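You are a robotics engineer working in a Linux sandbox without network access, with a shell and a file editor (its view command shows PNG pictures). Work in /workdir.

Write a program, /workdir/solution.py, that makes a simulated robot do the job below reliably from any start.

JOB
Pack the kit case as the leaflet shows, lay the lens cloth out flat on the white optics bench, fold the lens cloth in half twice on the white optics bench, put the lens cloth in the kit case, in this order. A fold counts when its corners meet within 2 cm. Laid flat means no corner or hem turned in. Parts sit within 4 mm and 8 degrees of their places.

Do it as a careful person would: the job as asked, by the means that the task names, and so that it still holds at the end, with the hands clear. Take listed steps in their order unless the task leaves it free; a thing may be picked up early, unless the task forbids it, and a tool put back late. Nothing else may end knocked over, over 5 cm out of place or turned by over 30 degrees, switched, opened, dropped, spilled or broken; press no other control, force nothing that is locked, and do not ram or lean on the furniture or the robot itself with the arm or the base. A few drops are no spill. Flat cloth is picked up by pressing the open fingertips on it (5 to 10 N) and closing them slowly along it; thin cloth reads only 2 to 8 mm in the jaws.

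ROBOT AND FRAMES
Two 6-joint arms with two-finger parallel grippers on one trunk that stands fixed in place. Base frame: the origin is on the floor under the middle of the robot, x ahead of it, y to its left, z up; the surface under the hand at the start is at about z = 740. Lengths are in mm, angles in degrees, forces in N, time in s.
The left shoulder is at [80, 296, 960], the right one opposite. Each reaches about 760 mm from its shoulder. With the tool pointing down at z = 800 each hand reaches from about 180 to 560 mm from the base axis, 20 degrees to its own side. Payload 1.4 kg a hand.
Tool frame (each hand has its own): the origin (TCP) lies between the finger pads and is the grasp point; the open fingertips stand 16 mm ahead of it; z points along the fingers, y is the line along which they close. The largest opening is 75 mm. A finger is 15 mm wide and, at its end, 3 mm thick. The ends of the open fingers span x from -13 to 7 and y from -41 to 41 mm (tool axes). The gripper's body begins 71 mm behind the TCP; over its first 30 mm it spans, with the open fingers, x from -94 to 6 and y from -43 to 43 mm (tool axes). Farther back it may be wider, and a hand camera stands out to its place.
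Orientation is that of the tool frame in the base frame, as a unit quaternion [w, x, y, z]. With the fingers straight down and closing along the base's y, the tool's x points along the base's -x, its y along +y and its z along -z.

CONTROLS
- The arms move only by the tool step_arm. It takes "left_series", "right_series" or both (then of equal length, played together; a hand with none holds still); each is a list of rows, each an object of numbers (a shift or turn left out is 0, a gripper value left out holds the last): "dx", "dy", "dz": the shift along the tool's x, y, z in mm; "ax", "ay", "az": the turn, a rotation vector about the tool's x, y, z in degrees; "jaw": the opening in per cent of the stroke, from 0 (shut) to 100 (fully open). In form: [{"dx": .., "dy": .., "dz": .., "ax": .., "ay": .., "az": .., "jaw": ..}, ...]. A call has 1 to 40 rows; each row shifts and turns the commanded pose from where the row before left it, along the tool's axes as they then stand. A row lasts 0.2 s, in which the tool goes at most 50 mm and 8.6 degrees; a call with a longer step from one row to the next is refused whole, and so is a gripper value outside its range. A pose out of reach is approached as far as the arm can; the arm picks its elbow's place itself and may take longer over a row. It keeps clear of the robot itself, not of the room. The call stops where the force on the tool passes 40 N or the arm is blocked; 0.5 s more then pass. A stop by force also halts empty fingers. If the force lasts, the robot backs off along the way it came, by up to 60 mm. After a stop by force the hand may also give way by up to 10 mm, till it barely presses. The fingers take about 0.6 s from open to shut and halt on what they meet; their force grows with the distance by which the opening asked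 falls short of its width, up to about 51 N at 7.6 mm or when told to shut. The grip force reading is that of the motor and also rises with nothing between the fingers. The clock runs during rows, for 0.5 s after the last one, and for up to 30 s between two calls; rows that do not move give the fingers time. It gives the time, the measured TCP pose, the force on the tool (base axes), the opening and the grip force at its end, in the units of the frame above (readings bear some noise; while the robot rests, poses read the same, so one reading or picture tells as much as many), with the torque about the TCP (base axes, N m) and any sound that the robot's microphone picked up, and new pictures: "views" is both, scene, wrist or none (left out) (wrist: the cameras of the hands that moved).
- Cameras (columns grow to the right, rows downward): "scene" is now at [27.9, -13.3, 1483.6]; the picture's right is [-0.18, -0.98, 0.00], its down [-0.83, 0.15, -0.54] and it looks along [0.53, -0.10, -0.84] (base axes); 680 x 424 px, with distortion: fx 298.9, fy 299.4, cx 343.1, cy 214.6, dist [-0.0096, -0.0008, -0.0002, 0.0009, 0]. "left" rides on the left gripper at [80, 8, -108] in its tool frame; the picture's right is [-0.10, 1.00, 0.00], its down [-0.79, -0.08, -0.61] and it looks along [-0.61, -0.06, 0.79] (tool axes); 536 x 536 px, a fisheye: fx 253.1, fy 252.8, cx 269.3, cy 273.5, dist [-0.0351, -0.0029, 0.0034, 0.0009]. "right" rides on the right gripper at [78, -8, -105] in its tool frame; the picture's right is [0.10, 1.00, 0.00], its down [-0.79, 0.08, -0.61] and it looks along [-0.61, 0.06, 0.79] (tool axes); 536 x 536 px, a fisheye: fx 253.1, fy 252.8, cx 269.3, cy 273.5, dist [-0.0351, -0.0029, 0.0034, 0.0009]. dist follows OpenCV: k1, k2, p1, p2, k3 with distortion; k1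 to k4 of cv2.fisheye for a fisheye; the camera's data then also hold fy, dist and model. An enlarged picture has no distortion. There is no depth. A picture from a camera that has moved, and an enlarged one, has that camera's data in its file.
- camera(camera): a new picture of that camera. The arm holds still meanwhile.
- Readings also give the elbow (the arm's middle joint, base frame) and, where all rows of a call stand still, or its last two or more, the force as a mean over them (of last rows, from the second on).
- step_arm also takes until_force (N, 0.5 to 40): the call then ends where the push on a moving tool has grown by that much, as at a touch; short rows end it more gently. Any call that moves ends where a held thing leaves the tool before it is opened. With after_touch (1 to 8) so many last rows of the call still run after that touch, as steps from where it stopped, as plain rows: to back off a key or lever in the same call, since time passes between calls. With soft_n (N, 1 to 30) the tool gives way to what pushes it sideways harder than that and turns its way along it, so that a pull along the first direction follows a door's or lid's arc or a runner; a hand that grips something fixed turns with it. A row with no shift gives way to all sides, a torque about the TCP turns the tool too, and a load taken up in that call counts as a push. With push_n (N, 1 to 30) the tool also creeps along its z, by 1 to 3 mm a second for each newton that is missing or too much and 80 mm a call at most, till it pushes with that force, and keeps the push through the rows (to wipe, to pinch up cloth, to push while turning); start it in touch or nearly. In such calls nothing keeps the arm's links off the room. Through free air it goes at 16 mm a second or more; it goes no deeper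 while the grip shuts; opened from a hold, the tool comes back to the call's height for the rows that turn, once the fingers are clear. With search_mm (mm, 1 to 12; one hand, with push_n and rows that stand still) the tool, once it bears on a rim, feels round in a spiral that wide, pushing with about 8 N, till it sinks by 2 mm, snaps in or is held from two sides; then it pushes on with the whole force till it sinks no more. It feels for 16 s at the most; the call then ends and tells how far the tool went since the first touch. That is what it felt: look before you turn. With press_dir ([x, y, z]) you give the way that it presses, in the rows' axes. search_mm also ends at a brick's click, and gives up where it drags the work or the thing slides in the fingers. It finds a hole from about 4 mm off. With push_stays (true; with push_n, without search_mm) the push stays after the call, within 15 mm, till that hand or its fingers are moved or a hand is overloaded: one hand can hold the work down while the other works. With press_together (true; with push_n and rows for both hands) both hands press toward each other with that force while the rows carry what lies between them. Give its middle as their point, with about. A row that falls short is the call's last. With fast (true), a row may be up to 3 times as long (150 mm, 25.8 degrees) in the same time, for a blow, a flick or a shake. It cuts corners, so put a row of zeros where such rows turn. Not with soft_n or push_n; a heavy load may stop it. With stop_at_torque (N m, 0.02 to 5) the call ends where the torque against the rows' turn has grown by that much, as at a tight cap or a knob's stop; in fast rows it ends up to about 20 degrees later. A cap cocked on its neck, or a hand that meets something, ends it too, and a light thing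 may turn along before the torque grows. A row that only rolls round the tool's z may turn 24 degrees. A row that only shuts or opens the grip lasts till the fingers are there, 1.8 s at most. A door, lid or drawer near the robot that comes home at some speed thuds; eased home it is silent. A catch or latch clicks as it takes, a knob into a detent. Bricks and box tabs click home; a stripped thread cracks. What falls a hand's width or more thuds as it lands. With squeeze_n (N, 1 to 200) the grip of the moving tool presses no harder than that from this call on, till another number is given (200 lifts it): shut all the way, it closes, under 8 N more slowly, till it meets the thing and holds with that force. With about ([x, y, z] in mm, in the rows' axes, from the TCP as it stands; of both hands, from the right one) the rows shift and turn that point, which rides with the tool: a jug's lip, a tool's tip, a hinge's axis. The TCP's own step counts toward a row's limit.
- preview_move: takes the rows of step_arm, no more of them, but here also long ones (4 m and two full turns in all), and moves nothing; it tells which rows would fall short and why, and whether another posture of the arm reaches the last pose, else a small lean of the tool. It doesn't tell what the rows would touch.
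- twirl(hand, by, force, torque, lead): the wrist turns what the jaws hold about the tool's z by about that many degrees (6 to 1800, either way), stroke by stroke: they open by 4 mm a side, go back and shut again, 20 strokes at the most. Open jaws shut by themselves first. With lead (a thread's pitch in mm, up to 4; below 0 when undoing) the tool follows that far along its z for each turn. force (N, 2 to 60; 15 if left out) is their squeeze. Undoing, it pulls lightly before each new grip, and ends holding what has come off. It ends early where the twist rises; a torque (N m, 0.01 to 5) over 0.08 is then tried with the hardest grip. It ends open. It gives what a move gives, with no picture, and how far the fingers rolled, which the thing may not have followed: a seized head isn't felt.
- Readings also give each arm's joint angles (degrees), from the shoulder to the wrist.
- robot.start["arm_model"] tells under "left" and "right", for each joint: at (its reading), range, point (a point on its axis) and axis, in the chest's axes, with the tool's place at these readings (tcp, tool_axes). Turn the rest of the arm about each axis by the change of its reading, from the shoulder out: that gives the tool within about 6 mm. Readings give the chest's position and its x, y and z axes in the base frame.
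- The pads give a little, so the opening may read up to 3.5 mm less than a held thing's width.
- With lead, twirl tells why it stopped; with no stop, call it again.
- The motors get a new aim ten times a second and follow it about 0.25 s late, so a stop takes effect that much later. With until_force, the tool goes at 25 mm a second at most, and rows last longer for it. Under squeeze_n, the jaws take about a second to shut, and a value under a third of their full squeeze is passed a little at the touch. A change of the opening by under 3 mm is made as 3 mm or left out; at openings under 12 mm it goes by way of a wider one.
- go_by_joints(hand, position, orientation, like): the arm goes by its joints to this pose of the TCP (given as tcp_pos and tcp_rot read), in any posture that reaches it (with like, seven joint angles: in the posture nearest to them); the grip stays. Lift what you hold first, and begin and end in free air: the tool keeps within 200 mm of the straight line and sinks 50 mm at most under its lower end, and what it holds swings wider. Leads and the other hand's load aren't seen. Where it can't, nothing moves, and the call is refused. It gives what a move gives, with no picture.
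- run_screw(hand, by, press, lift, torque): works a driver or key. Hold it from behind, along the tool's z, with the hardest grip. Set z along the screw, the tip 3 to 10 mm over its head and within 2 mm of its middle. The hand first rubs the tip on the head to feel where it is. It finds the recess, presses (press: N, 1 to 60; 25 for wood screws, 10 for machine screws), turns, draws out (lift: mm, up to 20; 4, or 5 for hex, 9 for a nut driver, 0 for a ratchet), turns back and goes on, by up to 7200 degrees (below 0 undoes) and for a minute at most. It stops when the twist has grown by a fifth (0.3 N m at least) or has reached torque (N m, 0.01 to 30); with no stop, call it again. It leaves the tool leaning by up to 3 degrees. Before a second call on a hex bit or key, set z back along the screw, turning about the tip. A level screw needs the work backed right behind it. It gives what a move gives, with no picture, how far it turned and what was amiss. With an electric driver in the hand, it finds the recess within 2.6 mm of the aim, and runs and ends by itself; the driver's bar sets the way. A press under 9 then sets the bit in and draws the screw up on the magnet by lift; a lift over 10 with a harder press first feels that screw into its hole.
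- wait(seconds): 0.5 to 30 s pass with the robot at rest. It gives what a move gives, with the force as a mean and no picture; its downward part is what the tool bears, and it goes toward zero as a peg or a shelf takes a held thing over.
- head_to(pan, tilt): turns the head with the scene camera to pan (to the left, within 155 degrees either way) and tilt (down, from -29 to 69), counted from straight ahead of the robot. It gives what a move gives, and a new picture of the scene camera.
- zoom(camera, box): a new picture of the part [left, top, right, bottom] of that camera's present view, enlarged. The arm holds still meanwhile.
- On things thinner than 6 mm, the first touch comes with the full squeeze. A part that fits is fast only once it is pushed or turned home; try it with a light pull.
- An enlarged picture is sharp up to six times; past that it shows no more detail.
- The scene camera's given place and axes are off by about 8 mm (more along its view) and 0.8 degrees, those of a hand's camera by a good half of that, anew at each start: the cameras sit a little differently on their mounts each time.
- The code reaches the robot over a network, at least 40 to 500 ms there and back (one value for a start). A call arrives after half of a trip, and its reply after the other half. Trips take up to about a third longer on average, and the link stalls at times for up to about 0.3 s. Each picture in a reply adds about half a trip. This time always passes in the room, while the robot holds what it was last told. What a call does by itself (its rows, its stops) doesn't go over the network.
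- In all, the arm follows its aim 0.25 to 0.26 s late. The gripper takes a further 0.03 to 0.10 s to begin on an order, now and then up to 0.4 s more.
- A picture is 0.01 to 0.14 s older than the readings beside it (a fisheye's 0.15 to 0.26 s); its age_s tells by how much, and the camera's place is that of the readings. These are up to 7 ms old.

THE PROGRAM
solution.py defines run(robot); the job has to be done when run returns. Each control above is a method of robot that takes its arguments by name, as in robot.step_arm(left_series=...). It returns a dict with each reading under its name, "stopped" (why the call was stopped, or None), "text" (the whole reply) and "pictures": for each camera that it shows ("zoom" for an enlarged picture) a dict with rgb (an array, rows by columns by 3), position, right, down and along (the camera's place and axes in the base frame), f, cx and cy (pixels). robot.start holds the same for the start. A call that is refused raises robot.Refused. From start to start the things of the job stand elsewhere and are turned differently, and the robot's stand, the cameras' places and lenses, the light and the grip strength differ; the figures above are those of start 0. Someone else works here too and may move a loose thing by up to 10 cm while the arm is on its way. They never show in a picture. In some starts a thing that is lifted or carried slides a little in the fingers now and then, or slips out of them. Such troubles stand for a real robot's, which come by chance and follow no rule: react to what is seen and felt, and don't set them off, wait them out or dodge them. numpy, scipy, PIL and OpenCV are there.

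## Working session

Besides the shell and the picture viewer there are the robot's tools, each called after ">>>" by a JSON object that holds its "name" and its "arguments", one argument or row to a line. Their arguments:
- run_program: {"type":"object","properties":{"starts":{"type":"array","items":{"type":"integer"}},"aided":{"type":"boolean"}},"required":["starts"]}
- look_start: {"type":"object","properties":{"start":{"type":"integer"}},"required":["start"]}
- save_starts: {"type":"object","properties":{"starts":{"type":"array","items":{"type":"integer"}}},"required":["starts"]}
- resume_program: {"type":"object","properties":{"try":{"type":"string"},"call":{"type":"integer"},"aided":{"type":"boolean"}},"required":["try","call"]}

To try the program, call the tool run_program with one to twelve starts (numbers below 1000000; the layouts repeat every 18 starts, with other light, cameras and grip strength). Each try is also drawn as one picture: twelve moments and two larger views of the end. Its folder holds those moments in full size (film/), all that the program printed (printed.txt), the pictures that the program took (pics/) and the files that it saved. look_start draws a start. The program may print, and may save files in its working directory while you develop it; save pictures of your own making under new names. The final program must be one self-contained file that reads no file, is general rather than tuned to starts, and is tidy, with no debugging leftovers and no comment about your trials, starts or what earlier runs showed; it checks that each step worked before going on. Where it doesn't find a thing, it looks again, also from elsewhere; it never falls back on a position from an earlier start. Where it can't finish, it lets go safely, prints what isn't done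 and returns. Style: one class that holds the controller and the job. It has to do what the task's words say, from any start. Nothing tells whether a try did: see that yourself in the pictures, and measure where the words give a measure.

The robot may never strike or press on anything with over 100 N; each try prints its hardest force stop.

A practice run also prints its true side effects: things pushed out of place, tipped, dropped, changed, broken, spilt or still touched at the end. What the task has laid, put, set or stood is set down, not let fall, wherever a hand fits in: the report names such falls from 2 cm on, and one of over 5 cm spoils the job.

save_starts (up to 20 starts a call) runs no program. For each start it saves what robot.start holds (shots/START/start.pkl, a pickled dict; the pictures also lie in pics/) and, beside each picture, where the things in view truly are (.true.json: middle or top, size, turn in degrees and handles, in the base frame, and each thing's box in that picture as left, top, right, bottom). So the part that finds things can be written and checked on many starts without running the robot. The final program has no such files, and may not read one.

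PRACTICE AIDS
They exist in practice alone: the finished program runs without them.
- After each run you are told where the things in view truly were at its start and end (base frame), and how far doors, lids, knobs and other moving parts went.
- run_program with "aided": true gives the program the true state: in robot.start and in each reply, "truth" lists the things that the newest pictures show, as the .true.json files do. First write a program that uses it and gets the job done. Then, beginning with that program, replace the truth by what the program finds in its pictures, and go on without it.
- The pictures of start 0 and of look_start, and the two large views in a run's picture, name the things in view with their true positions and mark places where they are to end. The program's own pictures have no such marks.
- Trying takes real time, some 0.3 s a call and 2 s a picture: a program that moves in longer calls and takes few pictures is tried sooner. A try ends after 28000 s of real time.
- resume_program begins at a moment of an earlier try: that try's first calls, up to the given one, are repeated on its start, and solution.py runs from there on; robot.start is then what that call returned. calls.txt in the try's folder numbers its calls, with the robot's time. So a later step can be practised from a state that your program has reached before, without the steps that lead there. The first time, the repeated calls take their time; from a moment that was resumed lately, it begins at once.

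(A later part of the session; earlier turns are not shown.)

```bash
cd /workdir && cat src/80_fold.py src/90_run.py; cat exp/dev.py; cat dev/flap.py | head -50
```

```text
    # ------------------------------------------------------------------ folding and stowing the cloth

    def fold(self, sheet):
        """Both hands lift the cloth by its middle line, so that its halves hang side by side, and lay these down as one."""
        ahead, inset, span = self.axis(sheet), 14, 46
        ends = {"left": sheet.far_left.tip + sheet.near_left.tip, "right": sheet.far_right.tip + sheet.near_right.tip}
        spots = {hand: ends[hand] / 2 - side * inset * toward(ahead + 90) for hand, side in SIDE.items()}
        skew = ahead + PHI
        self.pinch({hand: Pinch(spots[hand] + span / 2 * toward(skew), skew + 180, skew - 90 * side, span, 0, 0)
                    for hand, side in SIDE.items()}, 0)
        x, y, edge = (self.tip("left") + self.tip("right"))[0] / 2, min(self.front_edge - 110, 140), self.front_edge
        width = length(self.tip("left") - self.tip("right")) + 14
        def both(pace, *way):
            self.lead({hand: [(np.array([x, y + side * width / 2, BENCH + z]), -90 * side) for x, z in way]
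                       for hand, side in SIDE.items()}, pace, rest=1)
        self.lift(SIDE, 60)
        both(18, (x, 120), (x - 40, 175))
        both(22, (edge - 30, 175), (edge - 30, 95))
        both(16, (edge + 40, 85), (edge + 120, 50), (edge + XE, 12))
        self.turn_over()

    def turn_over(self):
        """The left hand leads its end of the crease round to the other end, so that its half rolls over like a page.

        The page's loose corner trails behind the hand. It is watched till it overhangs the near hem below it
        no more than it does the right one.
        """
        start, end = self.tip("left"), self.tip("right")
        pivot, half = at_height((start + end) / 2 + [10, -7, 0], BENCH), length(start - end) / 2
        def swing(*way):
            self.lead({"left": [(pivot + (half + out) * toward(angle) + z * UP, angle - 185) for angle, out, z in way]},
                      pace=14, rest=1)
        def near_part():
            points = self.hem(self.close_up(pivot + box((-230, 0), (-200, 60), (0,))))[0]
            return points[points[:, 0] < pivot[0] - 100]
        self.open_and_rise(["right"])
        self.park(["right"])
        self.face(pivot)
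        swing(*[(angle, 0, 45) for angle in (101, 117, 133)], *[(angle, 2, 25) for angle in (149, 165, 181, 197)])
        swing((213, 0, 40), (228, -5, 55))
        points, angle = near_part(), 246
        lower = points[points[:, 1] < points[:, 1].min() + 25].min(0)
        for _ in range(5):
            swing((angle, -6, 67))
            near, right, _ = lower - near_part().min(0)
            behind = near - max(right, 0)
            if behind < 7 or angle > 268:
                break
            angle += np.clip((behind - 4) / 3.6, 1.5, 8)
        swing((angle + 3, -2, 45), (angle + 5, 2, 25))
        self.open_and_rise(["left"])

    def tighten(self, sheet):
        """One fingertip holds the lower layers down at their edge while the other draws the top layer up to it."""
        ahead, roll = self.axis(sheet), ROLL
        pin = at_height(sheet.near_right.tip + 18 * toward(ahead) + 6 * toward(ahead + 90), BENCH + 3)
        openings = np.array([44, 40, 36, 32, 32]) - np.array([0, 1, 2, 3, 3]) * MORE
        way = [self.upright("right", pin + (span / 2 + 1) * (toward(ahead + 90) + np.radians(roll) * UP),
                            ahead, roll, span) for span in openings]
        if any(pose is None for pose in way):
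            return
        self.travel({"right": [shifted(way[0], lift * UP) for lift in (100, 25)]}, jaw=openings[0])
        self.go("right", way[0], pace=8, relative=True)
        self.press({"right": way[0]}, TIP, [3])
        self.play({"right": [self.loaded("right", self.command_for("right", pose), TIP, -3 * UP) for pose in way]},
                  openings, squeeze_n=200)
        self.lift(["right"], 70)

    def slide(self, middle, goal, by):
        """The left hand presses its open fingers on the folded cloth and turns it while it moves its middle to the goal."""
        by = np.clip(by / 0.87, -156, 156)
        way = [self.tilted("left", at_height(middle + share * (goal - middle), BENCH + 4), (share - 0.5) * by - 25)
               for share in np.linspace(0, 1, 24)]
        self.travel({"left": [shifted(way[0], lift * UP) for lift in (100, 25)]}, jaw=72)
        self.go("left", way[0], pace=10, relative=True)
        self.press({"left": way[0]}, TIP, [7])
        yaw = self.yaw("left")
        self.follow({"left": [self.loaded("left", self.command_for("left", pose), TIP, -7 * UP) for pose in way]}, 12, rest=1)
        self.spine += 0.87 * wrap(self.yaw("left") - yaw)
        self.press({"left": self.pose("left")}, TIP, [4, 0])
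        self.lift(["left"], 70)

    def stow(self, corner, tray):
        """Draws the folded cloth by its closed corner over the tray's wall; if it hung free, its layers would part."""
        def plan(hand, corners):
            return self.choose_pinch(hand, corners[0].tip - 28 * toward(corner.out), corner.out, (0, 12, -12), (90,))
        self.pinch_by_sight({"right": [corner]}, plan)
        ahead, start = heading(tray[:3, 0]), apply(inverse(tray), self.tip("right"))
        way = [((0, 240, 22), 0), ((0, 185, 40), 0), ((0, 150, 75), 0), ((0, 80, 85), 0), ((0, 40, 80), 0),
               ((-10, 0, 65), -10), ((-35, -35, 45), -25), ((-62, -62, 18), -40)]
        self.lift(["right"], 12)
        self.lead({"right": [(apply(tray, point), ahead + yaw) for point, yaw in way if point[1] < start[1] - 10]}, pace=18)
        self.open_and_rise(["right"])

    def bring_in(self, sheet):
        """Stows the folded cloth, or first slides it beside the tray, with its closed corner toward it."""
        self.look_for()
        tray, middle = self.pose("case") @ frame(TRAY), np.mean([corner.tip for corner in sheet], 0)
        self.spine += wrap(self.axis(sheet) + 45 - self.spine, 90)
        goal, by = np.array([tray[0, 3], max(self.case_side() + 170, 0), BENCH]), wrap(-90 - self.spine)
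        if abs(by) > 15 or (np.abs(goal - middle)[:2] > (35, 55)).any():
            self.slide(middle, goal, by)
        else:
            self.stow(min(sheet, key=lambda corner: corner.tip[1]), tray)

    def put_cloth_away(self):
        """Looks at the cloth after every step, and takes the step that its state calls for."""
        touched_up = False
        for _ in range(24):
            view = self.look_at_cloth()
            sheet = self.sheet(view)
            folds = self.count_folds(view, sheet)
            if folds == 2 and self.spine is not None:
                if self.over_tray(self.hem(view)[0], 8):
                    return
                if self.loose:
                    self.loose = False
                    self.tighten(sheet)
                else:
                    self.bring_in(sheet)
                continue
            self.spine, self.loose = None, True
            curled = [corner for corner in sheet if corner.flaw > 9 and folds == 0 and not touched_up]
            touched_up = len(curled) > 0
            for corner in curled:
                self.smooth(corner)
            if folds != 0:
                self.spread(view)
            elif not curled:
                self.fold(sheet)
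        raise Setback("the cloth does not stay in shape")

    def drop_off(self, hands):
        """Lays cloth that these hands hold down well inside of the bench, with one hand alone."""
        keeper = min(hands, key=lambda hand: -SIDE[hand])
        if self.tip(keeper)[0] < self.front_edge + 60 and len(hands) == 2:
            self.lead({hand: [(self.tip(hand) + [90, 0, 40], self.yaw(hand))] for hand in hands})
        self.grip([OTHER[keeper]], 20, 40)
        self.park([OTHER[keeper]])
        self.trail(keeper, 0)
        self.lead({keeper: [(at_height(self.tip(keeper) + [0, 15 * SIDE[keeper], 0], BENCH + 35), 0)]})
        self.open_and_rise([keeper])

    # ------------------------------------------------------------------ the job

    def free_hands(self):
        """Sets down what the hands hold and lifts them clear. The part at work has to be found anew."""
        name = self.at_work
        hand = self.things.get(name, [None])[0]
        if hand in SIDE and self.opening(hand) > WIDTH[name] - 9:
            self.rise([hand], BENCH + 100, pace=8)
            self.set_down(hand, name, frame(self.free_spot(name)))
        self.things.pop(name, None)
        holders = [hand for hand in SIDE if name is None and self.holds_cloth(hand)]
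        if holders:
            self.drop_off(holders)
        for hand in SIDE:
            if self.place(hand)[2] < BENCH + 120:
                self.grip([hand], 52, 52)
                self.rise([hand], BENCH + 130, pace=15)

    def succeeds(self, *steps):
        try:
            for step in steps:
                step()
        except (Setback, self.robot.Refused) as setback:
            print("Setback:", setback)
            return False
        return True

    def do_job(self):
        steps = [("finding the things", self.survey)]
        steps += [("packing the " + name, functools.partial(self.pack, name)) for name in PARTS]
        steps += [("spreading, folding and stowing the cloth", self.put_cloth_away)]
        while steps and any(self.succeeds(self.free_hands, steps[0][1]) for _ in range(8)):
            self.at_work = None
            print("Done:", steps.pop(0)[0])
        if steps:
            any(self.succeeds(self.free_hands, functools.partial(self.park, SIDE)) for _ in range(3))
            print("Not done:", "; ".join(title for title, _ in steps))


def run(robot):
    KitPacker(robot).do_job()


import pickle, time, traceback
np.set_printoptions(precision=1, suppress=True, linewidth=200)
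_LOG = open('out.txt', 'w')
def say(*a):
    _LOG.write(' '.join(('%.2f' % x if isinstance(x, float) else str(x)) for x in a) + '\n'); _LOG.flush()
TN = {'case': 'kit case', 'camera': 'vision camera', 'lens': 'camera lens', 'dust cap': 'dust cap', 'lens cap': 'lens cap'}
class Dev(KitPacker):
    def __init__(s, robot):
        s.log = []; s.T = {}; s.npic = 0; s.t0 = time.time()
        s.note('start', {}, robot.start)
        if 'scene' not in robot.start.get('pictures', {}): robot.start.setdefault('pictures', {})['scene'] = {}
        super().__init__(robot)
    def note(s, name, args, r):
        for t in r.get('truth') or []:
            if 'centre' in t or 'bench' in t['name']: s.T[t['name']] = t
        s.log.append(dict(name=name, args=args, r=r))
    def state(s): return pickle.dumps({k: v for k, v in s.__dict__.items() if k not in ('robot', 'log', 'reply', 'scene')} | {'scene': {k: v for k, v in s.scene.items() if k not in ('hsv', 'shades', 'rgb')}})
    def call(s, control, **a):
        s.log[-1]['state'] = s.state()
        r = super().call(control, **a); s.note(control, a, r)
        n = len(s.log) - 1
        if control == 'step_arm':
            for h in SIDE:
                if h + '_series' in a:
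                    p = s.pose(h); z = p[:3, 2]
                    say(n, 't%.0f/%.0f' % (r['t'], time.time() - s.t0), h[0], p[:3, 3], 'yaw %.0f tilt %.0f' % (heading(p[:3, 1]) - 90, np.degrees(np.arccos(-z[2]))), 'F', np.array(r[h + '_contact_force']).round().astype(int), 'op %.1f' % r[h + '_opening'],
                        ' '.join('%s=%s' % (k[:5], v) for k, v in a.items() if 'series' not in k and k not in ('press_dir', 'views')), 'REACH' * any('out of reach' in k for k in r), (r['stopped'] or '')[:60], r.get('heard', ''))
        else: say(n, control, a)
        return r
    def errors(s, names):
        return {n: (apply(s.pose(n), UP * HEIGHT[n] / 2) - s.T[TN[n]]['centre']).round(1).tolist() for n in names if n in s.things and TN[n] in s.T}
    def observe(s, view, names=None, starts=0):
        h = view['camera']; a = s.pose(h) if h in SIDE else None
        o = super().observe(view, names, starts)
        say('    obs', h[0], ' '.join('%s%d' % (k.replace('dust cap', 'Y').replace('lens cap', 'R')[:3], 100 * v) for k, v in o.items()), np.r_[gap(a, s.pose(h))] if h in SIDE else '')
        return o
    def resume(s, run, n):
        L = pickle.load(open('/workdir/runs/%s/log.pkl' % run, 'rb')); st = pickle.loads(L[n]['state']); st.pop('t0'); st.pop('npic')
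        s.log = [dict(name='pad', r={})] * n + s.log
        s.__dict__.update(st); s.turning=0; s.handled|=globals().get('HANDLED',set()); s.front_edge=globals().get('EDGE',s.front_edge); s.scene['rgb'] = np.zeros((424, 680, 3), np.uint8)
    def save(s):
        s.log[-1]['state'] = s.state(); pickle.dump(s.log, open('log.pkl', 'wb'))
def run(robot):
    k = Dev(robot)
    try: main(k)
    except Exception: say(traceback.format_exc()); print('EXC')
    finally: k.save()
def _cl(s, tag='', at=None, half=230):
    at = np.array([420, 60, 740.]) if at is None else np.array(at, float)
    v = s.close_up(at + box((-half, half), (-half, half), (0,))); t = s.T['lens cloth']; s.npic += 1
    im = v['rgb'][..., ::-1].copy(); cv2.putText(im, '%d %s' % (len(s.log) - 1, tag), (5, 22), 0, .8, (255, 0, 0), 2); cv2.imwrite('c%02d.png' % s.npic, im)
    c = np.array(t['own_corners']) + (s.place('case') - s.T['kit case']['centre']) * [1, 1, 0]
    say('CLOTH', len(s.log) - 1, tag, c.round().astype(int).tolist(), t['lies_open'], t['top_z'], 'sides', length(c - np.roll(c, -1, 0)).round(), {k: v for k, v in t.items() if k not in ('name', 'centre', 'corners', 'top_z', 'own_corners', 'lies_open', 'box')} or '')
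    return c
Dev.cl = _cl
def _w(s, hand, tag='', half=65):
    c = s.project(s.view(s.robot.start, hand) if 0 else s.picture(hand), s.tip(hand)).astype(int).tolist() if 0 else [265 if hand == 'left' else 273, 265]
    v = s.view(s.call('zoom', camera=hand, box=[c[0] - half, c[1] - half, c[0] + half, c[1] + half]), hand, 'zoom'); s.npic += 1
    im = cv2.resize(v['rgb'][..., ::-1], (680, 680))[128:552].copy(); cv2.putText(im, '%d %s' % (len(s.log) - 1, tag), (5, 42), 0, 1.2, (255, 0, 0), 2); cv2.imwrite('c%02d.png' % s.npic, im)
Dev.w = _w
def _wf(s, v, tag=''):
    im = cv2.resize(v['rgb'][..., ::-1], (680, 680))[20:444].copy(); s.npic += 1; cv2.putText(im, '%d %s' % (len(s.log) - 1, tag), (5, 42), 0, 1.2, (255, 120, 0), 2); cv2.imwrite('c%02d.png' % s.npic, im)
Dev.wf = _wf
def _top(s, tag, at, half=170):
    c = s.cl(tag, at, half); v = s.view(s.log[-1]['r'], 'scene', 'zoom'); sc = 212 / half
    P = grid(at[0] - (np.arange(424) - 212) / sc, at[1] - (np.arange(680) - 340) / sc, 744); u = s.project(v, P).astype(np.float32)
    im = cv2.remap(v['rgb'][..., ::-1].copy(), u[..., 0], u[..., 1], cv2.INTER_CUBIC)
    for i, p in enumerate(c): cv2.circle(im, (int(340 - (p[1] - at[1]) * sc), int(212 - (p[0] - at[0]) * sc)), 3, [(255, 0, 0), (0, 255, 0), (255, 255, 0), (255, 0, 255)][i], -1)
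    cv2.putText(im, '%d %s' % (len(s.log) - 1, tag), (5, 22), 0, .8, (255, 0, 0), 2); cv2.imwrite('c%02d.png' % s.npic, im); return c
Dev.top = _top
def variant(*options):
    n = int(open('/tmp/variant').read()); open('/tmp/variant', 'w').write(str(n + 1)); say('NOTE variant', options[n]); return options[n]
def _look(s, hands=tuple(SIDE)):
    v = KitPacker.look_at_cloth(s, hands); t = s.T.get('lens cloth'); P = s.hem(v)[0]; s.npic += 1
    at = (P.min(0) + P.max(0)) / 2; sc = min(424 / (np.ptp(P[:, 0]) + 50), 680 / (np.ptp(P[:, 1]) + 50))
    u = s.project(v, grid(at[0] - (np.arange(424) - 212) / sc, at[1] - (np.arange(680) - 340) / sc, 742)).astype(np.float32)
    im = cv2.remap(v['rgb'][..., ::-1].copy(), u[..., 0], u[..., 1], cv2.INTER_CUBIC); px = lambda p: (int(340 - (p[1] - at[1]) * sc), int(212 - (p[0] - at[0]) * sc))
    for c in s.corners(v): cv2.line(im, px(c.tip + 4 * toward(c.out)), px(c.tip + 14 * toward(c.out)), (0, 0, 0), 2); cv2.putText(im, '%.0f' % c.flaw, px(c.tip + 18 * toward(c.out)), 0, .7, (0, 0, 0), 2)
    note = ''
    if t:
        c = np.array(t['own_corners']) + (s.place('case') - s.T['kit case']['centre']) * [1, 1, 0]
        for i, p in enumerate(c): cv2.circle(im, px(p), 5, [(255, 0, 0), (0, 255, 0), (255, 255, 0), (255, 0, 255)][i], -1)
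        note = 'open %.2f sides %s z %s' % (t['lies_open'], length(c - np.roll(c, -1, 0)).round().astype(int), (c[:, 2] - 740).astype(int))
    sh = s.sheet(v) if len(hands) == 2 else None
    if sh: m = s.measure(v, sh); note += ' seen %s %.0f %s' % (m[0].round().astype(int), m[1], np.round([c.flaw for c in sh]).astype(int))
    say('CLOTH', len(s.log) - 1, note, 'x %.0f..%.0f' % (P[:, 0].min(), P[:, 0].max()))
    cv2.putText(im, '%d' % (len(s.log) - 1), (50, 26), 0, 1, (255, 0, 0), 2); cv2.imwrite('c%02d.png' % s.npic, im); return v
Dev.look_at_cloth = _look
def _pinch(s, grasps, *a):
    r = KitPacker.pinch(s, grasps, *a)
    say('NOTE pinch', len(s.log) - 1, *['%s %s yaw %.0f tilt %.0f op %.1f' % (h[0], s.tip(h).round().astype(int), s.yaw(h), np.degrees(np.arccos(-s.pose(h)[2, 2])), s.opening(h)) for h in grasps]); return r
Dev.pinch = _pinch
def _auto(s):
    """resume: finds the run and call by the robot's time and pose"""
    import glob, os
    r0 = s.robot.start
    for run in open('/tmp/resume_from').read().split():
        L = pickle.load(open('/workdir/runs/%s/log.pkl' % run, 'rb'))
        n = [i for i, e in enumerate(L) if 'state' in e and abs(e['r'].get('t', -9) - r0['t']) < 0.3 and e['r'].get('left_tcp_pos', r0['left_tcp_pos']) == r0['left_tcp_pos']]
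        if n: return s.resume(run, n[-1])
def _snap(s, tag=''):
    if s.scene['rgb'].max() == 0 or abs(heading(s.scene['along'])) > 20: s.face([450, 60, 740])
    v = s.view(s.call('zoom', camera='scene', box=[150, 60, 590, 334]), 'scene', 'zoom'); s.npic += 1; t = s.T['lens cloth']
    im = v['rgb'][..., ::-1].copy(); cv2.putText(im, '%d %s' % (len(s.log) - 1, tag), (50, 26), 0, 1, (255, 0, 0), 2); cv2.imwrite('c%02d.png' % s.npic, im)
    say('CLOTH', len(s.log) - 1, tag, (np.array(t['own_corners']) + (s.place('case') - s.T['kit case']['centre']) * [1, 1, 0]).round().astype(int).tolist())
Dev.snap = _snap
def film(*names):
    for name in names:
        def f(s, *a, _f=getattr(Dev, name), _n=name, **k):
            r = _f(s, *a, **k); keep = s.reply; s.snap(_n); s.reply = keep; return r
        setattr(Dev, name, f)
def print(*a): say('SETBACK' if a[0] == 'Setback:' else 'NOTE', *a)
_cf = Dev.count_folds
def _cf2(s, v, sh): r = _cf(s, v, sh); say('NOTE folds', r); return r
Dev.count_folds = _cf2
def limit(n):
    def call(s, control, _c=Dev.call, **a):
        if len(s.log) > n: raise SystemError('enough')
        return _c(s, control, **a)
    Dev.call = call
def stepwise(parts=(0,4,8,20)):
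    def play(s, steps, openings, _p=Dev.play, **o):
        if 'squeeze_n' not in o: return _p(s, steps, openings, **o)
        for a,b in zip(parts,parts[1:]):
            for h in steps: s.w(h,'row%d'%a,60)
            r=_p(s,{h:v[a:b] for h,v in steps.items()},openings[a:b],**o)
        for h in steps: s.w(h,'op%.1f'%r[h+'_opening'],60)
        return r
    Dev.play=play
def flat_run(k, *cases, calls=75):
    run, n, *rest = variant(*cases); k.resume('065_start%d' % run if isinstance(run, int) else run, n); limit(n + calls)
    for d in rest: globals().update(d)
    k.put_cloth_away()
def layers(k,tag=''):
    c=np.array(k.T['lens cloth']['own_corners']); c=c[getattr(k,'order',np.argsort(-c[:,2]))]
    out=heading(c.mean(0)-k.T['lens cloth']['centre']) if tag!='lead' else 225; d=(c-c[3])[:3]@turn((out-225)*UP); I=lambda v:' '.join('%d'%x for x in v.round())
    say('FOLD' if tag!='lead' else 'TURN',len(k.log)-1,tag,I(c[3,:2]),'| x',I(d[:,0]),'| y',I(d[:,1]),'| z',I(d[:,2]),'| pair %.0f max %.0f'%(length(c[0]-c[1]),length(c[:,None]-c).max()))
def _fold(s,sh):
    if 'lens cloth' in s.T:
        c=np.array(s.T['lens cloth']['own_corners']); far,left=((c-c.mean(0))[:,:2]>0).T
        try: s.order=[np.flatnonzero(m)[0] for m in (far&left,~far&left,~far&~left,far&~left)]; say('NOTE fold',len(s.log)-1,'z',c[s.order,2]-740)
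        except IndexError: pass
    KitPacker.fold(s,sh)
Dev.fold=_fold
def _turn(s):
    if 'lens cloth' in s.T and hasattr(s,'order'):
        c=np.array(s.T['lens cloth']['own_corners'])[s.order]; say('FOLD1',len(s.log)-1,'inner-outer L',c[1]-c[0],'R',c[2]-c[3],'hem-edge %.0f'%(c[3,0]-s.front_edge))
    s.turning=1
    try: KitPacker.turn_over(s)
    finally: s.turning=0
Dev.turn_over=_turn
def _lead(s,*a,**k):
    KitPacker.lead(s,*a,**k)
    if getattr(s,'turning',0) and 'lens cloth' in s.T: layers(s,'lead')
Dev.lead=_lead
def _look2(s,*a,_f=Dev.look_at_cloth):
    v=_f(s,*a)
    if hasattr(s,'order') and 'lens cloth' in s.T and not getattr(s,'turning',0) and s.T['lens cloth']['lies_open']<.35: layers(s)
    return v
Dev.look_at_cloth=_look2
def _sight(s,v,cs,r):
    o=KitPacker.sight(s,v,cs,r); say('NOTE sight',*['MISS' if a is b else '%s %.0f f%.0f'%((a.tip-b.tip)[:2].round(),wrap(a.out-b.out),a.flaw) for a,b in zip(o,cs)]); return o
Dev.sight=_sight
def _gather(s,grasps,poses,span,*a):
    say('NOTE land',*['%s %s'%(h[0],(s.tip(h)-apply(poses[h],TIP)).round(1)) for h in poses]); return KitPacker.gather(s,grasps,poses,span,*a)
Dev.gather=_gather

for _n in ('tighten','slide','stow','spread','smooth'):
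    def _f(s,*a,_o=getattr(Dev,_n),_n=_n): say('STEP',len(s.log)-1,_n); return _o(s,*a)
    setattr(Dev,_n,_f)

def _bg(s,v,name,g):
    Dev.observe,o=KitPacker.observe,Dev.observe; t=time.time(); r=KitPacker.best_guess(s,v,name,g); Dev.observe=o
    b=s.belief(); s.restore(r[1]); say('GUESS',len(s.log)-1,name,'%.2f'%r[0],s.errors([name]).get(name),'axis',s.pose(name)[:3,2].round(2),s.things[name][0],'%.0fs'%(time.time()-t)); s.restore(b); return r
Dev.best_guess=_bg
import sys,pickle,glob,re
exec(''.join(open(f).read() for f in sorted(glob.glob('/workdir/src/[0-9]*.py'))))
np.set_printoptions(precision=0,suppress=True)
def load(run,n,L={}):
    if run not in L: L.clear(); L[run]=pickle.load(open('/workdir/runs/%s/log.pkl'%run,'rb'))
    l=L[run]; k=KitPacker.__new__(KitPacker); k.__dict__.update(pickle.loads(l[n]['state']))
    k.reply=next(e['r'] for e in l[n::-1] if 'left_tcp_pos' in e['r'])
    return k,l[n]
def top(k,v,at,sc=4,size=(400,400),marks=True):
    H,W=size; u=k.project(v,grid(at[0]-(np.arange(H)-H/2)/sc,at[1]-(np.arange(W)-W/2)/sc,742)).astype(np.float32)
    im=cv2.remap(v['rgb'][...,::-1].copy(),u[...,0],u[...,1],cv2.INTER_CUBIC); px=lambda p:(int(W/2-(p[1]-at[1])*sc),int(H/2-(p[0]-at[0])*sc))
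    return im,px
def truth(k): return (np.array(k.T['lens cloth']['own_corners'])+(k.place('case')-k.T['kit case']['centre'])*[1,1,0])[k.order]
if __name__=='__main__':
    ims=[]
    for run in sys.argv[1:]:
        t=open('/workdir/runs/%s/out.txt'%run).read().split('\n'); i=[j for j,l in enumerate(t) if 'NOTE sight' in l][0]; n=int(t[i-1].split()[1])
        k,e=load(run,n); v=k.view(e['r'],'scene','zoom'); c=truth(k); im,px=top(k,v,c.mean(0),3)
        for i,p in enumerate(c): cv2.circle(im,px(k.on_level(v,k.project(v,p),742)),3,[(255,0,0),(0,255,0),(255,255,0),(255,0,255)][i],-1)
        cv2.putText(im,run,(5,20),0,.6,(255,0,0),2); ims.append(im)
    while len(ims)%4: ims.append(ims[0]*0)
    cv2.imwrite('/workdir/dev/m.png',np.vstack([np.hstack(ims[i:i+4]) for i in range(0,len(ims),4)]))
```

```bash
cd /workdir && cat dev/pads.py dev/ed.py dev/sum.py; python3 dev/pads.py 141 2>&1 | tail -40
```

```text
exec(open('/workdir/dev/flap.py').read().split("if __name")[0])
import os
rows=[]
for d in sorted(sum([glob.glob('/workdir/runs/%s*'%a) for a in sys.argv[1:]],[])):
    run=os.path.basename(d)
    for m in re.finditer(r'^CLOTH (\d+) open 0\.(2[4-9]|3[0-2]).* seen',open(d+'/out.txt').read(),re.M):
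        n=int(m.group(1)); k,e=load(run,n)
        if not hasattr(k,'order'): continue
        c=truth(k); mx=length(c[:,None]-c).max()
        if mx>70: continue
        v=k.view(e['r'],'scene','zoom'); P=k.hem(v)[0]; sh=k.sheet(v); mid=np.mean([q.tip for q in sh],0); out=heading(c.mean(0)-mid); out+=wrap(k.axis(sh)+45-out,90)
        ex=lambda a:P[np.argmax(P@toward(out+a))]; sides,stray=k.measure(v,sh); i=np.argmin([abs(wrap(q.out-out)) for q in sh]); sides=np.roll(sides,2-i)
        rows.append((mx,'%s@%d max %.0f | d25 %.0f d35 %.0f | sides %s stray %.0f flaw %.0f root %.1f %s'%(run.replace('start',''),n,mx,length(ex(25)-ex(-25)),length(ex(35)-ex(-35)),sides,stray,sh[i].flaw,cv2.contourArea(P[:,:2].astype(np.float32))**.5,'T'*int(k.over_tray(P,20)))))
for r in sorted(rows): print(r[1])
def sub(f,*pairs):
    p='/workdir/src/'+f if not f.startswith('/') else f; s=open(p).read()
    for a,b in zip(pairs[::2],pairs[1::2]):
        assert s.count(a)==1,(s.count(a),a[:80]); s=s.replace(a,b)
    open(p,'w').write(s)
def meth(f,name,new):
    """replace a whole def (method or function) by new text"""
    import re
    p='/workdir/src/'+f if not f.startswith('/') else f; s=open(p).read()
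    m=re.search(r'^( *)(@staticmethod\n *)?def %s\('%name,s,re.M); ind=m.group(1)
    e=re.compile(r'\n\n+(?= {0,%d}\S)'%len(ind)).search(s,m.end())
    end=e.start() if e else len(s.rstrip('\n'))
    s=s[:m.start()]+new.strip('\n')+s[end:] if new.strip() else s[:m.start()]+s[e.end() if e else len(s):]
    open(p,'w').write(s)
import glob
def S(*pairs):
    """replace unique text in whichever src file has it"""
    for a,b in zip(pairs[::2],pairs[1::2]):
        fs=[f for f in glob.glob('/workdir/src/[0-9]*.py') if a in open(f).read()]; assert len(fs)==1,(fs,a[:80]); sub(fs[0],a,b)
def M(name,new):
    fs=[f for f in glob.glob('/workdir/src/[0-9]*.py') if 'def %s('%name in open(f).read()]; assert len(fs)==1,(fs,name); meth(fs[0],name,new)
import sys,glob,re
for d in sorted(glob.glob('/workdir/runs/%s*'%sys.argv[1]),key=lambda d:int(d.split('start')[1])):
    o=[];n=0
    for l in open(d+'/out.txt'):
        m=re.match(r'(\d+) ',l)
        if m: n=int(m.group(1))
        m=re.match(r'CLOTH (\d+) open (\S+)',l)
        if m: o.append('%s:%d'%(m.group(1),100*float(m.group(2))))
        if l.startswith('NOTE folds'): o[-1]+={'None':'x'}.get(l.split()[2],'F'+l.split()[2])
        if l.startswith('FOLD '): o[-1]+='(%s/%s)'%(l.split()[-3],l.split()[-1])
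        if l.startswith('STEP') and 'spread' not in l: o.append(l.split()[2][:3])
        if 'Done: spr' in l: o.append('DONE')
        if l.startswith('SETB'):
            t=l[17:].strip().replace('the move was stopped: ','').replace('the ','')[:34]
            if not o or t not in o[-1]: o.append('[%d %s]'%(n,t))
        if 'Error' in l and 'raise' not in l: o.append(l.strip()[:60])
    print(d.split('_')[-1],' '.join(o))
141_45@224 max 9 | d25 9 d35 12 | sides [158. 155. 157. 150.] stray 6 flaw 6 root 152.5 T
141_45@198 max 16 | d25 10 d35 11 | sides [152. 148. 158. 148.] stray 6 flaw 8 root 150.5 
141_45@190 max 16 | d25 15 d35 15 | sides [152. 149. 159. 149.] stray 6 flaw 10 root 150.2 
141_46@250 max 16 | d25 6 d35 15 | sides [156. 157. 151. 149.] stray 6 flaw 5 root 151.4 T
141_45@209 max 17 | d25 17 d35 17 | sides [155. 152. 162. 148.] stray 6 flaw 11 root 152.2 
141_38@223 max 17 | d25 18 d35 18 | sides [153. 168. 155. 153.] stray 5 flaw 11 root 153.7 T
141_36@229 max 18 | d25 20 d35 20 | sides [146. 157. 151. 144.] stray 8 flaw 14 root 150.4 T
141_36@203 max 18 | d25 18 d35 18 | sides [147. 153. 163. 148.] stray 2 flaw 10 root 152.0 
141_38@208 max 18 | d25 22 d35 23 | sides [153. 157. 157. 149.] stray 5 flaw 13 root 151.6 
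141_46@224 max 19 | d25 0 d35 0 | sides [148. 147. 156. 151.] stray 2 flaw 0 root 151.7 
141_46@235 max 19 | d25 7 d35 9 | sides [158. 151. 149. 147.] stray 8 flaw 5 root 149.7 
141_38@197 max 20 | d25 18 d35 19 | sides [156. 154. 152. 148.] stray 6 flaw 8 root 149.9 
141_36@195 max 20 | d25 19 d35 19 | sides [148. 153. 164. 148.] stray 3 flaw 11 root 151.9 
141_36@214 max 21 | d25 23 d35 23 | sides [148. 155. 162. 147.] stray 2 flaw 14 root 152.0 
141_38@189 max 21 | d25 20 d35 21 | sides [155. 155. 153. 147.] stray 6 flaw 10 root 150.2 
141_46@216 max 21 | d25 2 d35 2 | sides [148. 150. 157. 148.] stray 2 flaw 2 root 151.7 
141_52@255 max 21 | d25 13 d35 25 | sides [149. 151. 167. 153.] stray 2 flaw 10 root 153.2 
141_52@247 max 23 | d25 18 d35 22 | sides [149. 153. 165. 152.] stray 3 flaw 10 root 153.1 
141_39@186 max 26 | d25 18 d35 23 | sides [152. 148. 157. 151.] stray 5 flaw 10 root 150.5 
141_43@217 max 26 | d25 2 d35 6 | sides [163. 157. 172. 147.] stray 3 flaw 4 root 158.2 
141_39@197 max 27 | d25 32 d35 32 | sides [148. 150. 177. 152.] stray 3 flaw 16 root 153.8 
141_39@178 max 27 | d25 20 d35 26 | sides [152. 151. 160. 150.] stray 5 flaw 14 root 150.0 
141_43@240 max 28 | d25 2 d35 5 | sides [162. 156. 171. 149.] stray 3 flaw 4 root 157.7 
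141_37@271 max 39 | d25 24 d35 38 | sides [145. 152. 160. 148.] stray 5 flaw 11 root 151.0 
141_37@263 max 40 | d25 25 d35 29 | sides [145. 154. 161. 146.] stray 4 flaw 12 root 150.7 
141_37@282 max 40 | d25 29 d35 43 | sides [155. 156. 170. 148.] stray 6 flaw 19 root 154.1 
```

```bash
cd /workdir && grep -n "spine" src/*.py dev/src_141/*.py | cut -c1-170; diff dev/src_141/80_fold.py src/80_fold.py
```

```text
src/10_core.py:19:        self.lays, self.hems, self.spine, self.loose = 0, [], None, True
src/80_fold.py:80:        self.spine += 0.87 * wrap(self.yaw("left") - yaw)
src/80_fold.py:100:        self.spine += wrap(self.axis(sheet) + 45 - self.spine, 90)
src/80_fold.py:101:        goal, by = np.array([tray[0, 3], max(self.case_side() + 170, 0), BENCH]), wrap(-90 - self.spine)
src/80_fold.py:114:            if folds == 2 and self.spine is not None:
src/80_fold.py:123:            self.spine, self.loose = None, True
dev/src_141/10_core.py:19:        self.lays, self.hems, self.spine, self.loose = 0, [], None, True
dev/src_141/80_fold.py:46:        self.spine = 45
dev/src_141/80_fold.py:74:        self.spine += 0.87 * wrap(self.yaw("left") - yaw)
dev/src_141/80_fold.py:94:        self.spine += wrap(self.axis(sheet) + 45 - self.spine, 90)
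dev/src_141/80_fold.py:95:        goal, by = np.array([tray[0, 3], max(self.case_side() + 170, 0), BENCH]), wrap(-90 - self.spine)
dev/src_141/80_fold.py:108:            if folds == 2 and self.spine is not None:
dev/src_141/80_fold.py:117:            self.spine, self.loose = None, True
12c12
<         x, y, edge = (self.tip("left") + self.tip("right"))[0] / 2, self.work_place()[1] + 40, self.front_edge
---
>         x, y, edge = (self.tip("left") + self.tip("right"))[0] / 2, min(self.front_edge - 110, 140), self.front_edge
26c26,27
<         The page's loose corner trails behind the hand, so it is watched till it lies over the corner below.
---
>         The page's loose corner trails behind the hand. It is watched till it overhangs the near hem below it
>         no more than it does the right one.
33,35c34,36
<         def outermost(out):
<             points = self.hem(self.look_at_cloth([]))[0]
<             return points[np.argmax(points @ toward(out))]
---
>         def near_part():
>             points = self.hem(self.close_up(pivot + box((-230, 0), (-200, 60), (0,))))[0]
>             return points[points[:, 0] < pivot[0] - 100]
37a39
>         self.face(pivot)
39,44c41,51
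<         swing((213, 2, 40), (228, -1, 55))
<         lower, angle = outermost(250), 243
<         for short in (22, 10):
<             swing((angle, -2, 67))
<             angle += np.clip((lower - outermost(190)) @ toward(-47) - short, 0, 60) / 3.7
<         swing((angle, -2, 67), (angle + 3, 2, 45), (angle + 5, 6, 25))
---
>         swing((213, 0, 40), (228, -5, 55))
>         points, angle = near_part(), 246
>         lower = points[points[:, 1] < points[:, 1].min() + 25].min(0)
>         for _ in range(5):
>             swing((angle, -6, 67))
>             near, right, _ = lower - near_part().min(0)
>             behind = near - max(right, 0)
>             if behind < 7 or angle > 268:
>                 break
>             angle += np.clip((behind - 4) / 3.6, 1.5, 8)
>         swing((angle + 3, -2, 45), (angle + 5, 2, 25))
46d52
<         self.spine = 45
```

```bash
cd /workdir && for d in runs/141_*; do echo $d; grep -E "^(FOLD|STEP [0-9]+ (ti|sl|st))" $d/out.txt | cut -c1-110; done
```

```text
runs/141_start36
FOLD1 176 inner-outer L [1. 0. 4.] R [-3.  0.  4.] hem-edge 42
FOLD 195  290 5 | x -17 -7 -4 | y 6 -10 -1 | z 5 2 2 | pair 20 max 20
STEP 195 tighten
FOLD 203  289 2 | x -16 -6 -3 | y 2 -12 0 | z 6 0 2 | pair 18 max 18
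STEP 205 slide
FOLD 214  422 174 | x -18 -6 -4 | y 5 -11 0 | z 5 1 2 | pair 21 max 21
STEP 216 stow
FOLD 229  444 -141 | x -17 -5 -2 | y 2 -10 0 | z 5 2 2 | pair 17 max 18
runs/141_start37
FOLD1 244 inner-outer L [ 2. -4.  3.] R [-3. 13. -3.] hem-edge 34
FOLD 263  360 -4 | x -17 -12 7 | y 33 18 3 | z 14 13 2 | pair 16 max 40
STEP 263 tighten
FOLD 271  361 -8 | x -14 -11 4 | y 30 17 1 | z 18 15 1 | pair 14 max 39
STEP 273 slide
FOLD 282  476 137 | x -17 -13 4 | y 32 18 1 | z 16 15 2 | pair 14 max 40
runs/141_start38
FOLD1 170 inner-outer L [0. 1. 8.] R [-2.  6.  0.] hem-edge 56
FOLD 189  291 -14 | x -6 3 0 | y 10 -8 5 | z 4 -1 1 | pair 21 max 21
STEP 189 tighten
FOLD 197  293 -20 | x -5 4 1 | y 7 -9 3 | z 6 -1 1 | pair 20 max 20
STEP 199 slide
FOLD 208  440 99 | x -6 3 0 | y 8 -7 4 | z 5 -1 1 | pair 18 max 18
STEP 210 stow
FOLD 223  487 -368 | x -3 4 0 | y -3 -15 2 | z 4 -1 2 | pair 14 max 17
runs/141_start39
FOLD1 159 inner-outer L [ 1. -4.  2.] R [-2.  5.  9.] hem-edge 32
FOLD 178  295 -15 | x -18 -12 3 | y 15 9 -1 | z 13 8 5 | pair 10 max 27
STEP 178 tighten
FOLD 186  295 -20 | x -17 -11 3 | y 12 11 -1 | z 14 10 5 | pair 7 max 26
STEP 188 slide
FOLD 197  434 109 | x -19 -14 2 | y 13 10 -1 | z 13 10 4 | pair 7 max 27
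FOLD 207  375 143 | x -83 -57 -35 | y -54 -58 -14 | z 8 3 1 | pair 27 max 100
FOLD 231  464 153 | x -137 -143 23 | y 136 77 52 | z 8 0 6 | pair 60 max 193
FOLD 245  487 92 | x -74 -74 53 | y -60 -67 29 | z 18 10 3 | pair 11 max 159
FOLD 255  331 67 | x 5 97 -39 | y 137 76 -103 | z 56 15 3 | pair 118 max 250
runs/141_start43
FOLD1 198 inner-outer L [-36. -28.   0.] R [ -7. -22.   3.] hem-edge 63
FOLD 217  355 8 | x 12 -8 -13 | y -19 -1 -21 | z 3 3 3 | pair 26 max 26
FOLD 240  362 12 | x 15 -8 -12 | y -19 -2 -20 | z 3 3 3 | pair 28 max 28
FOLD 256  452 131 | x -112 -105 -45 | y 162 114 -2 | z 0 0 0 | pair 48 max 197
runs/141_start45
FOLD1 171 inner-outer L [ 3. -7.  8.] R [-1.  3.  8.] hem-edge 57
FOLD 190  293 -9 | x -12 -3 3 | y 2 -7 -2 | z 5 2 1 | pair 14 max 16
STEP 190 tighten
FOLD 198  295 -14 | x -13 -4 2 | y 0 -7 0 | z 8 0 2 | pair 14 max 16
STEP 200 slide
FOLD 209  437 95 | x -13 -3 3 | y 4 -6 1 | z 6 1 2 | pair 15 max 17
STEP 211 stow
FOLD 224  480 -257 | x -5 0 3 | y -2 -6 0 | z 5 3 2 | pair 7 max 9
runs/141_start46
FOLD1 197 inner-outer L [  0. -16.   1.] R [  0. -14.   2.] hem-edge 57
FOLD 216  310 -1 | x 0 8 1 | y -7 6 -14 | z 4 3 2 | pair 15 max 21
STEP 216 tighten
FOLD 224  311 -8 | x 1 8 1 | y -11 2 -15 | z 2 3 0 | pair 15 max 19
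STEP 226 slide
FOLD 235  435 187 | x 0 9 3 | y -9 2 -15 | z 1 3 0 | pair 15 max 19
STEP 237 stow
FOLD 250  475 -143 | x 4 10 7 | y -9 4 -12 | z 2 3 2 | pair 14 max 16
runs/141_start49
runs/141_start52
FOLD1 228 inner-outer L [-3. -2.  6.] R [ 5.  9. 13.] hem-edge 43
FOLD 247  345 -6 | x -16 -9 5 | y 5 -11 -4 | z 8 6 8 | pair 18 max 23
STEP 247 tighten
FOLD 255  344 -10 | x -15 -8 5 | y 0 -10 -5 | z 7 0 3 | pair 14 max 21
FOLD 265  435 138 | x -109 -147 -56 | y 105 88 17 | z -2 3 -2 | pair 42 max 172
```

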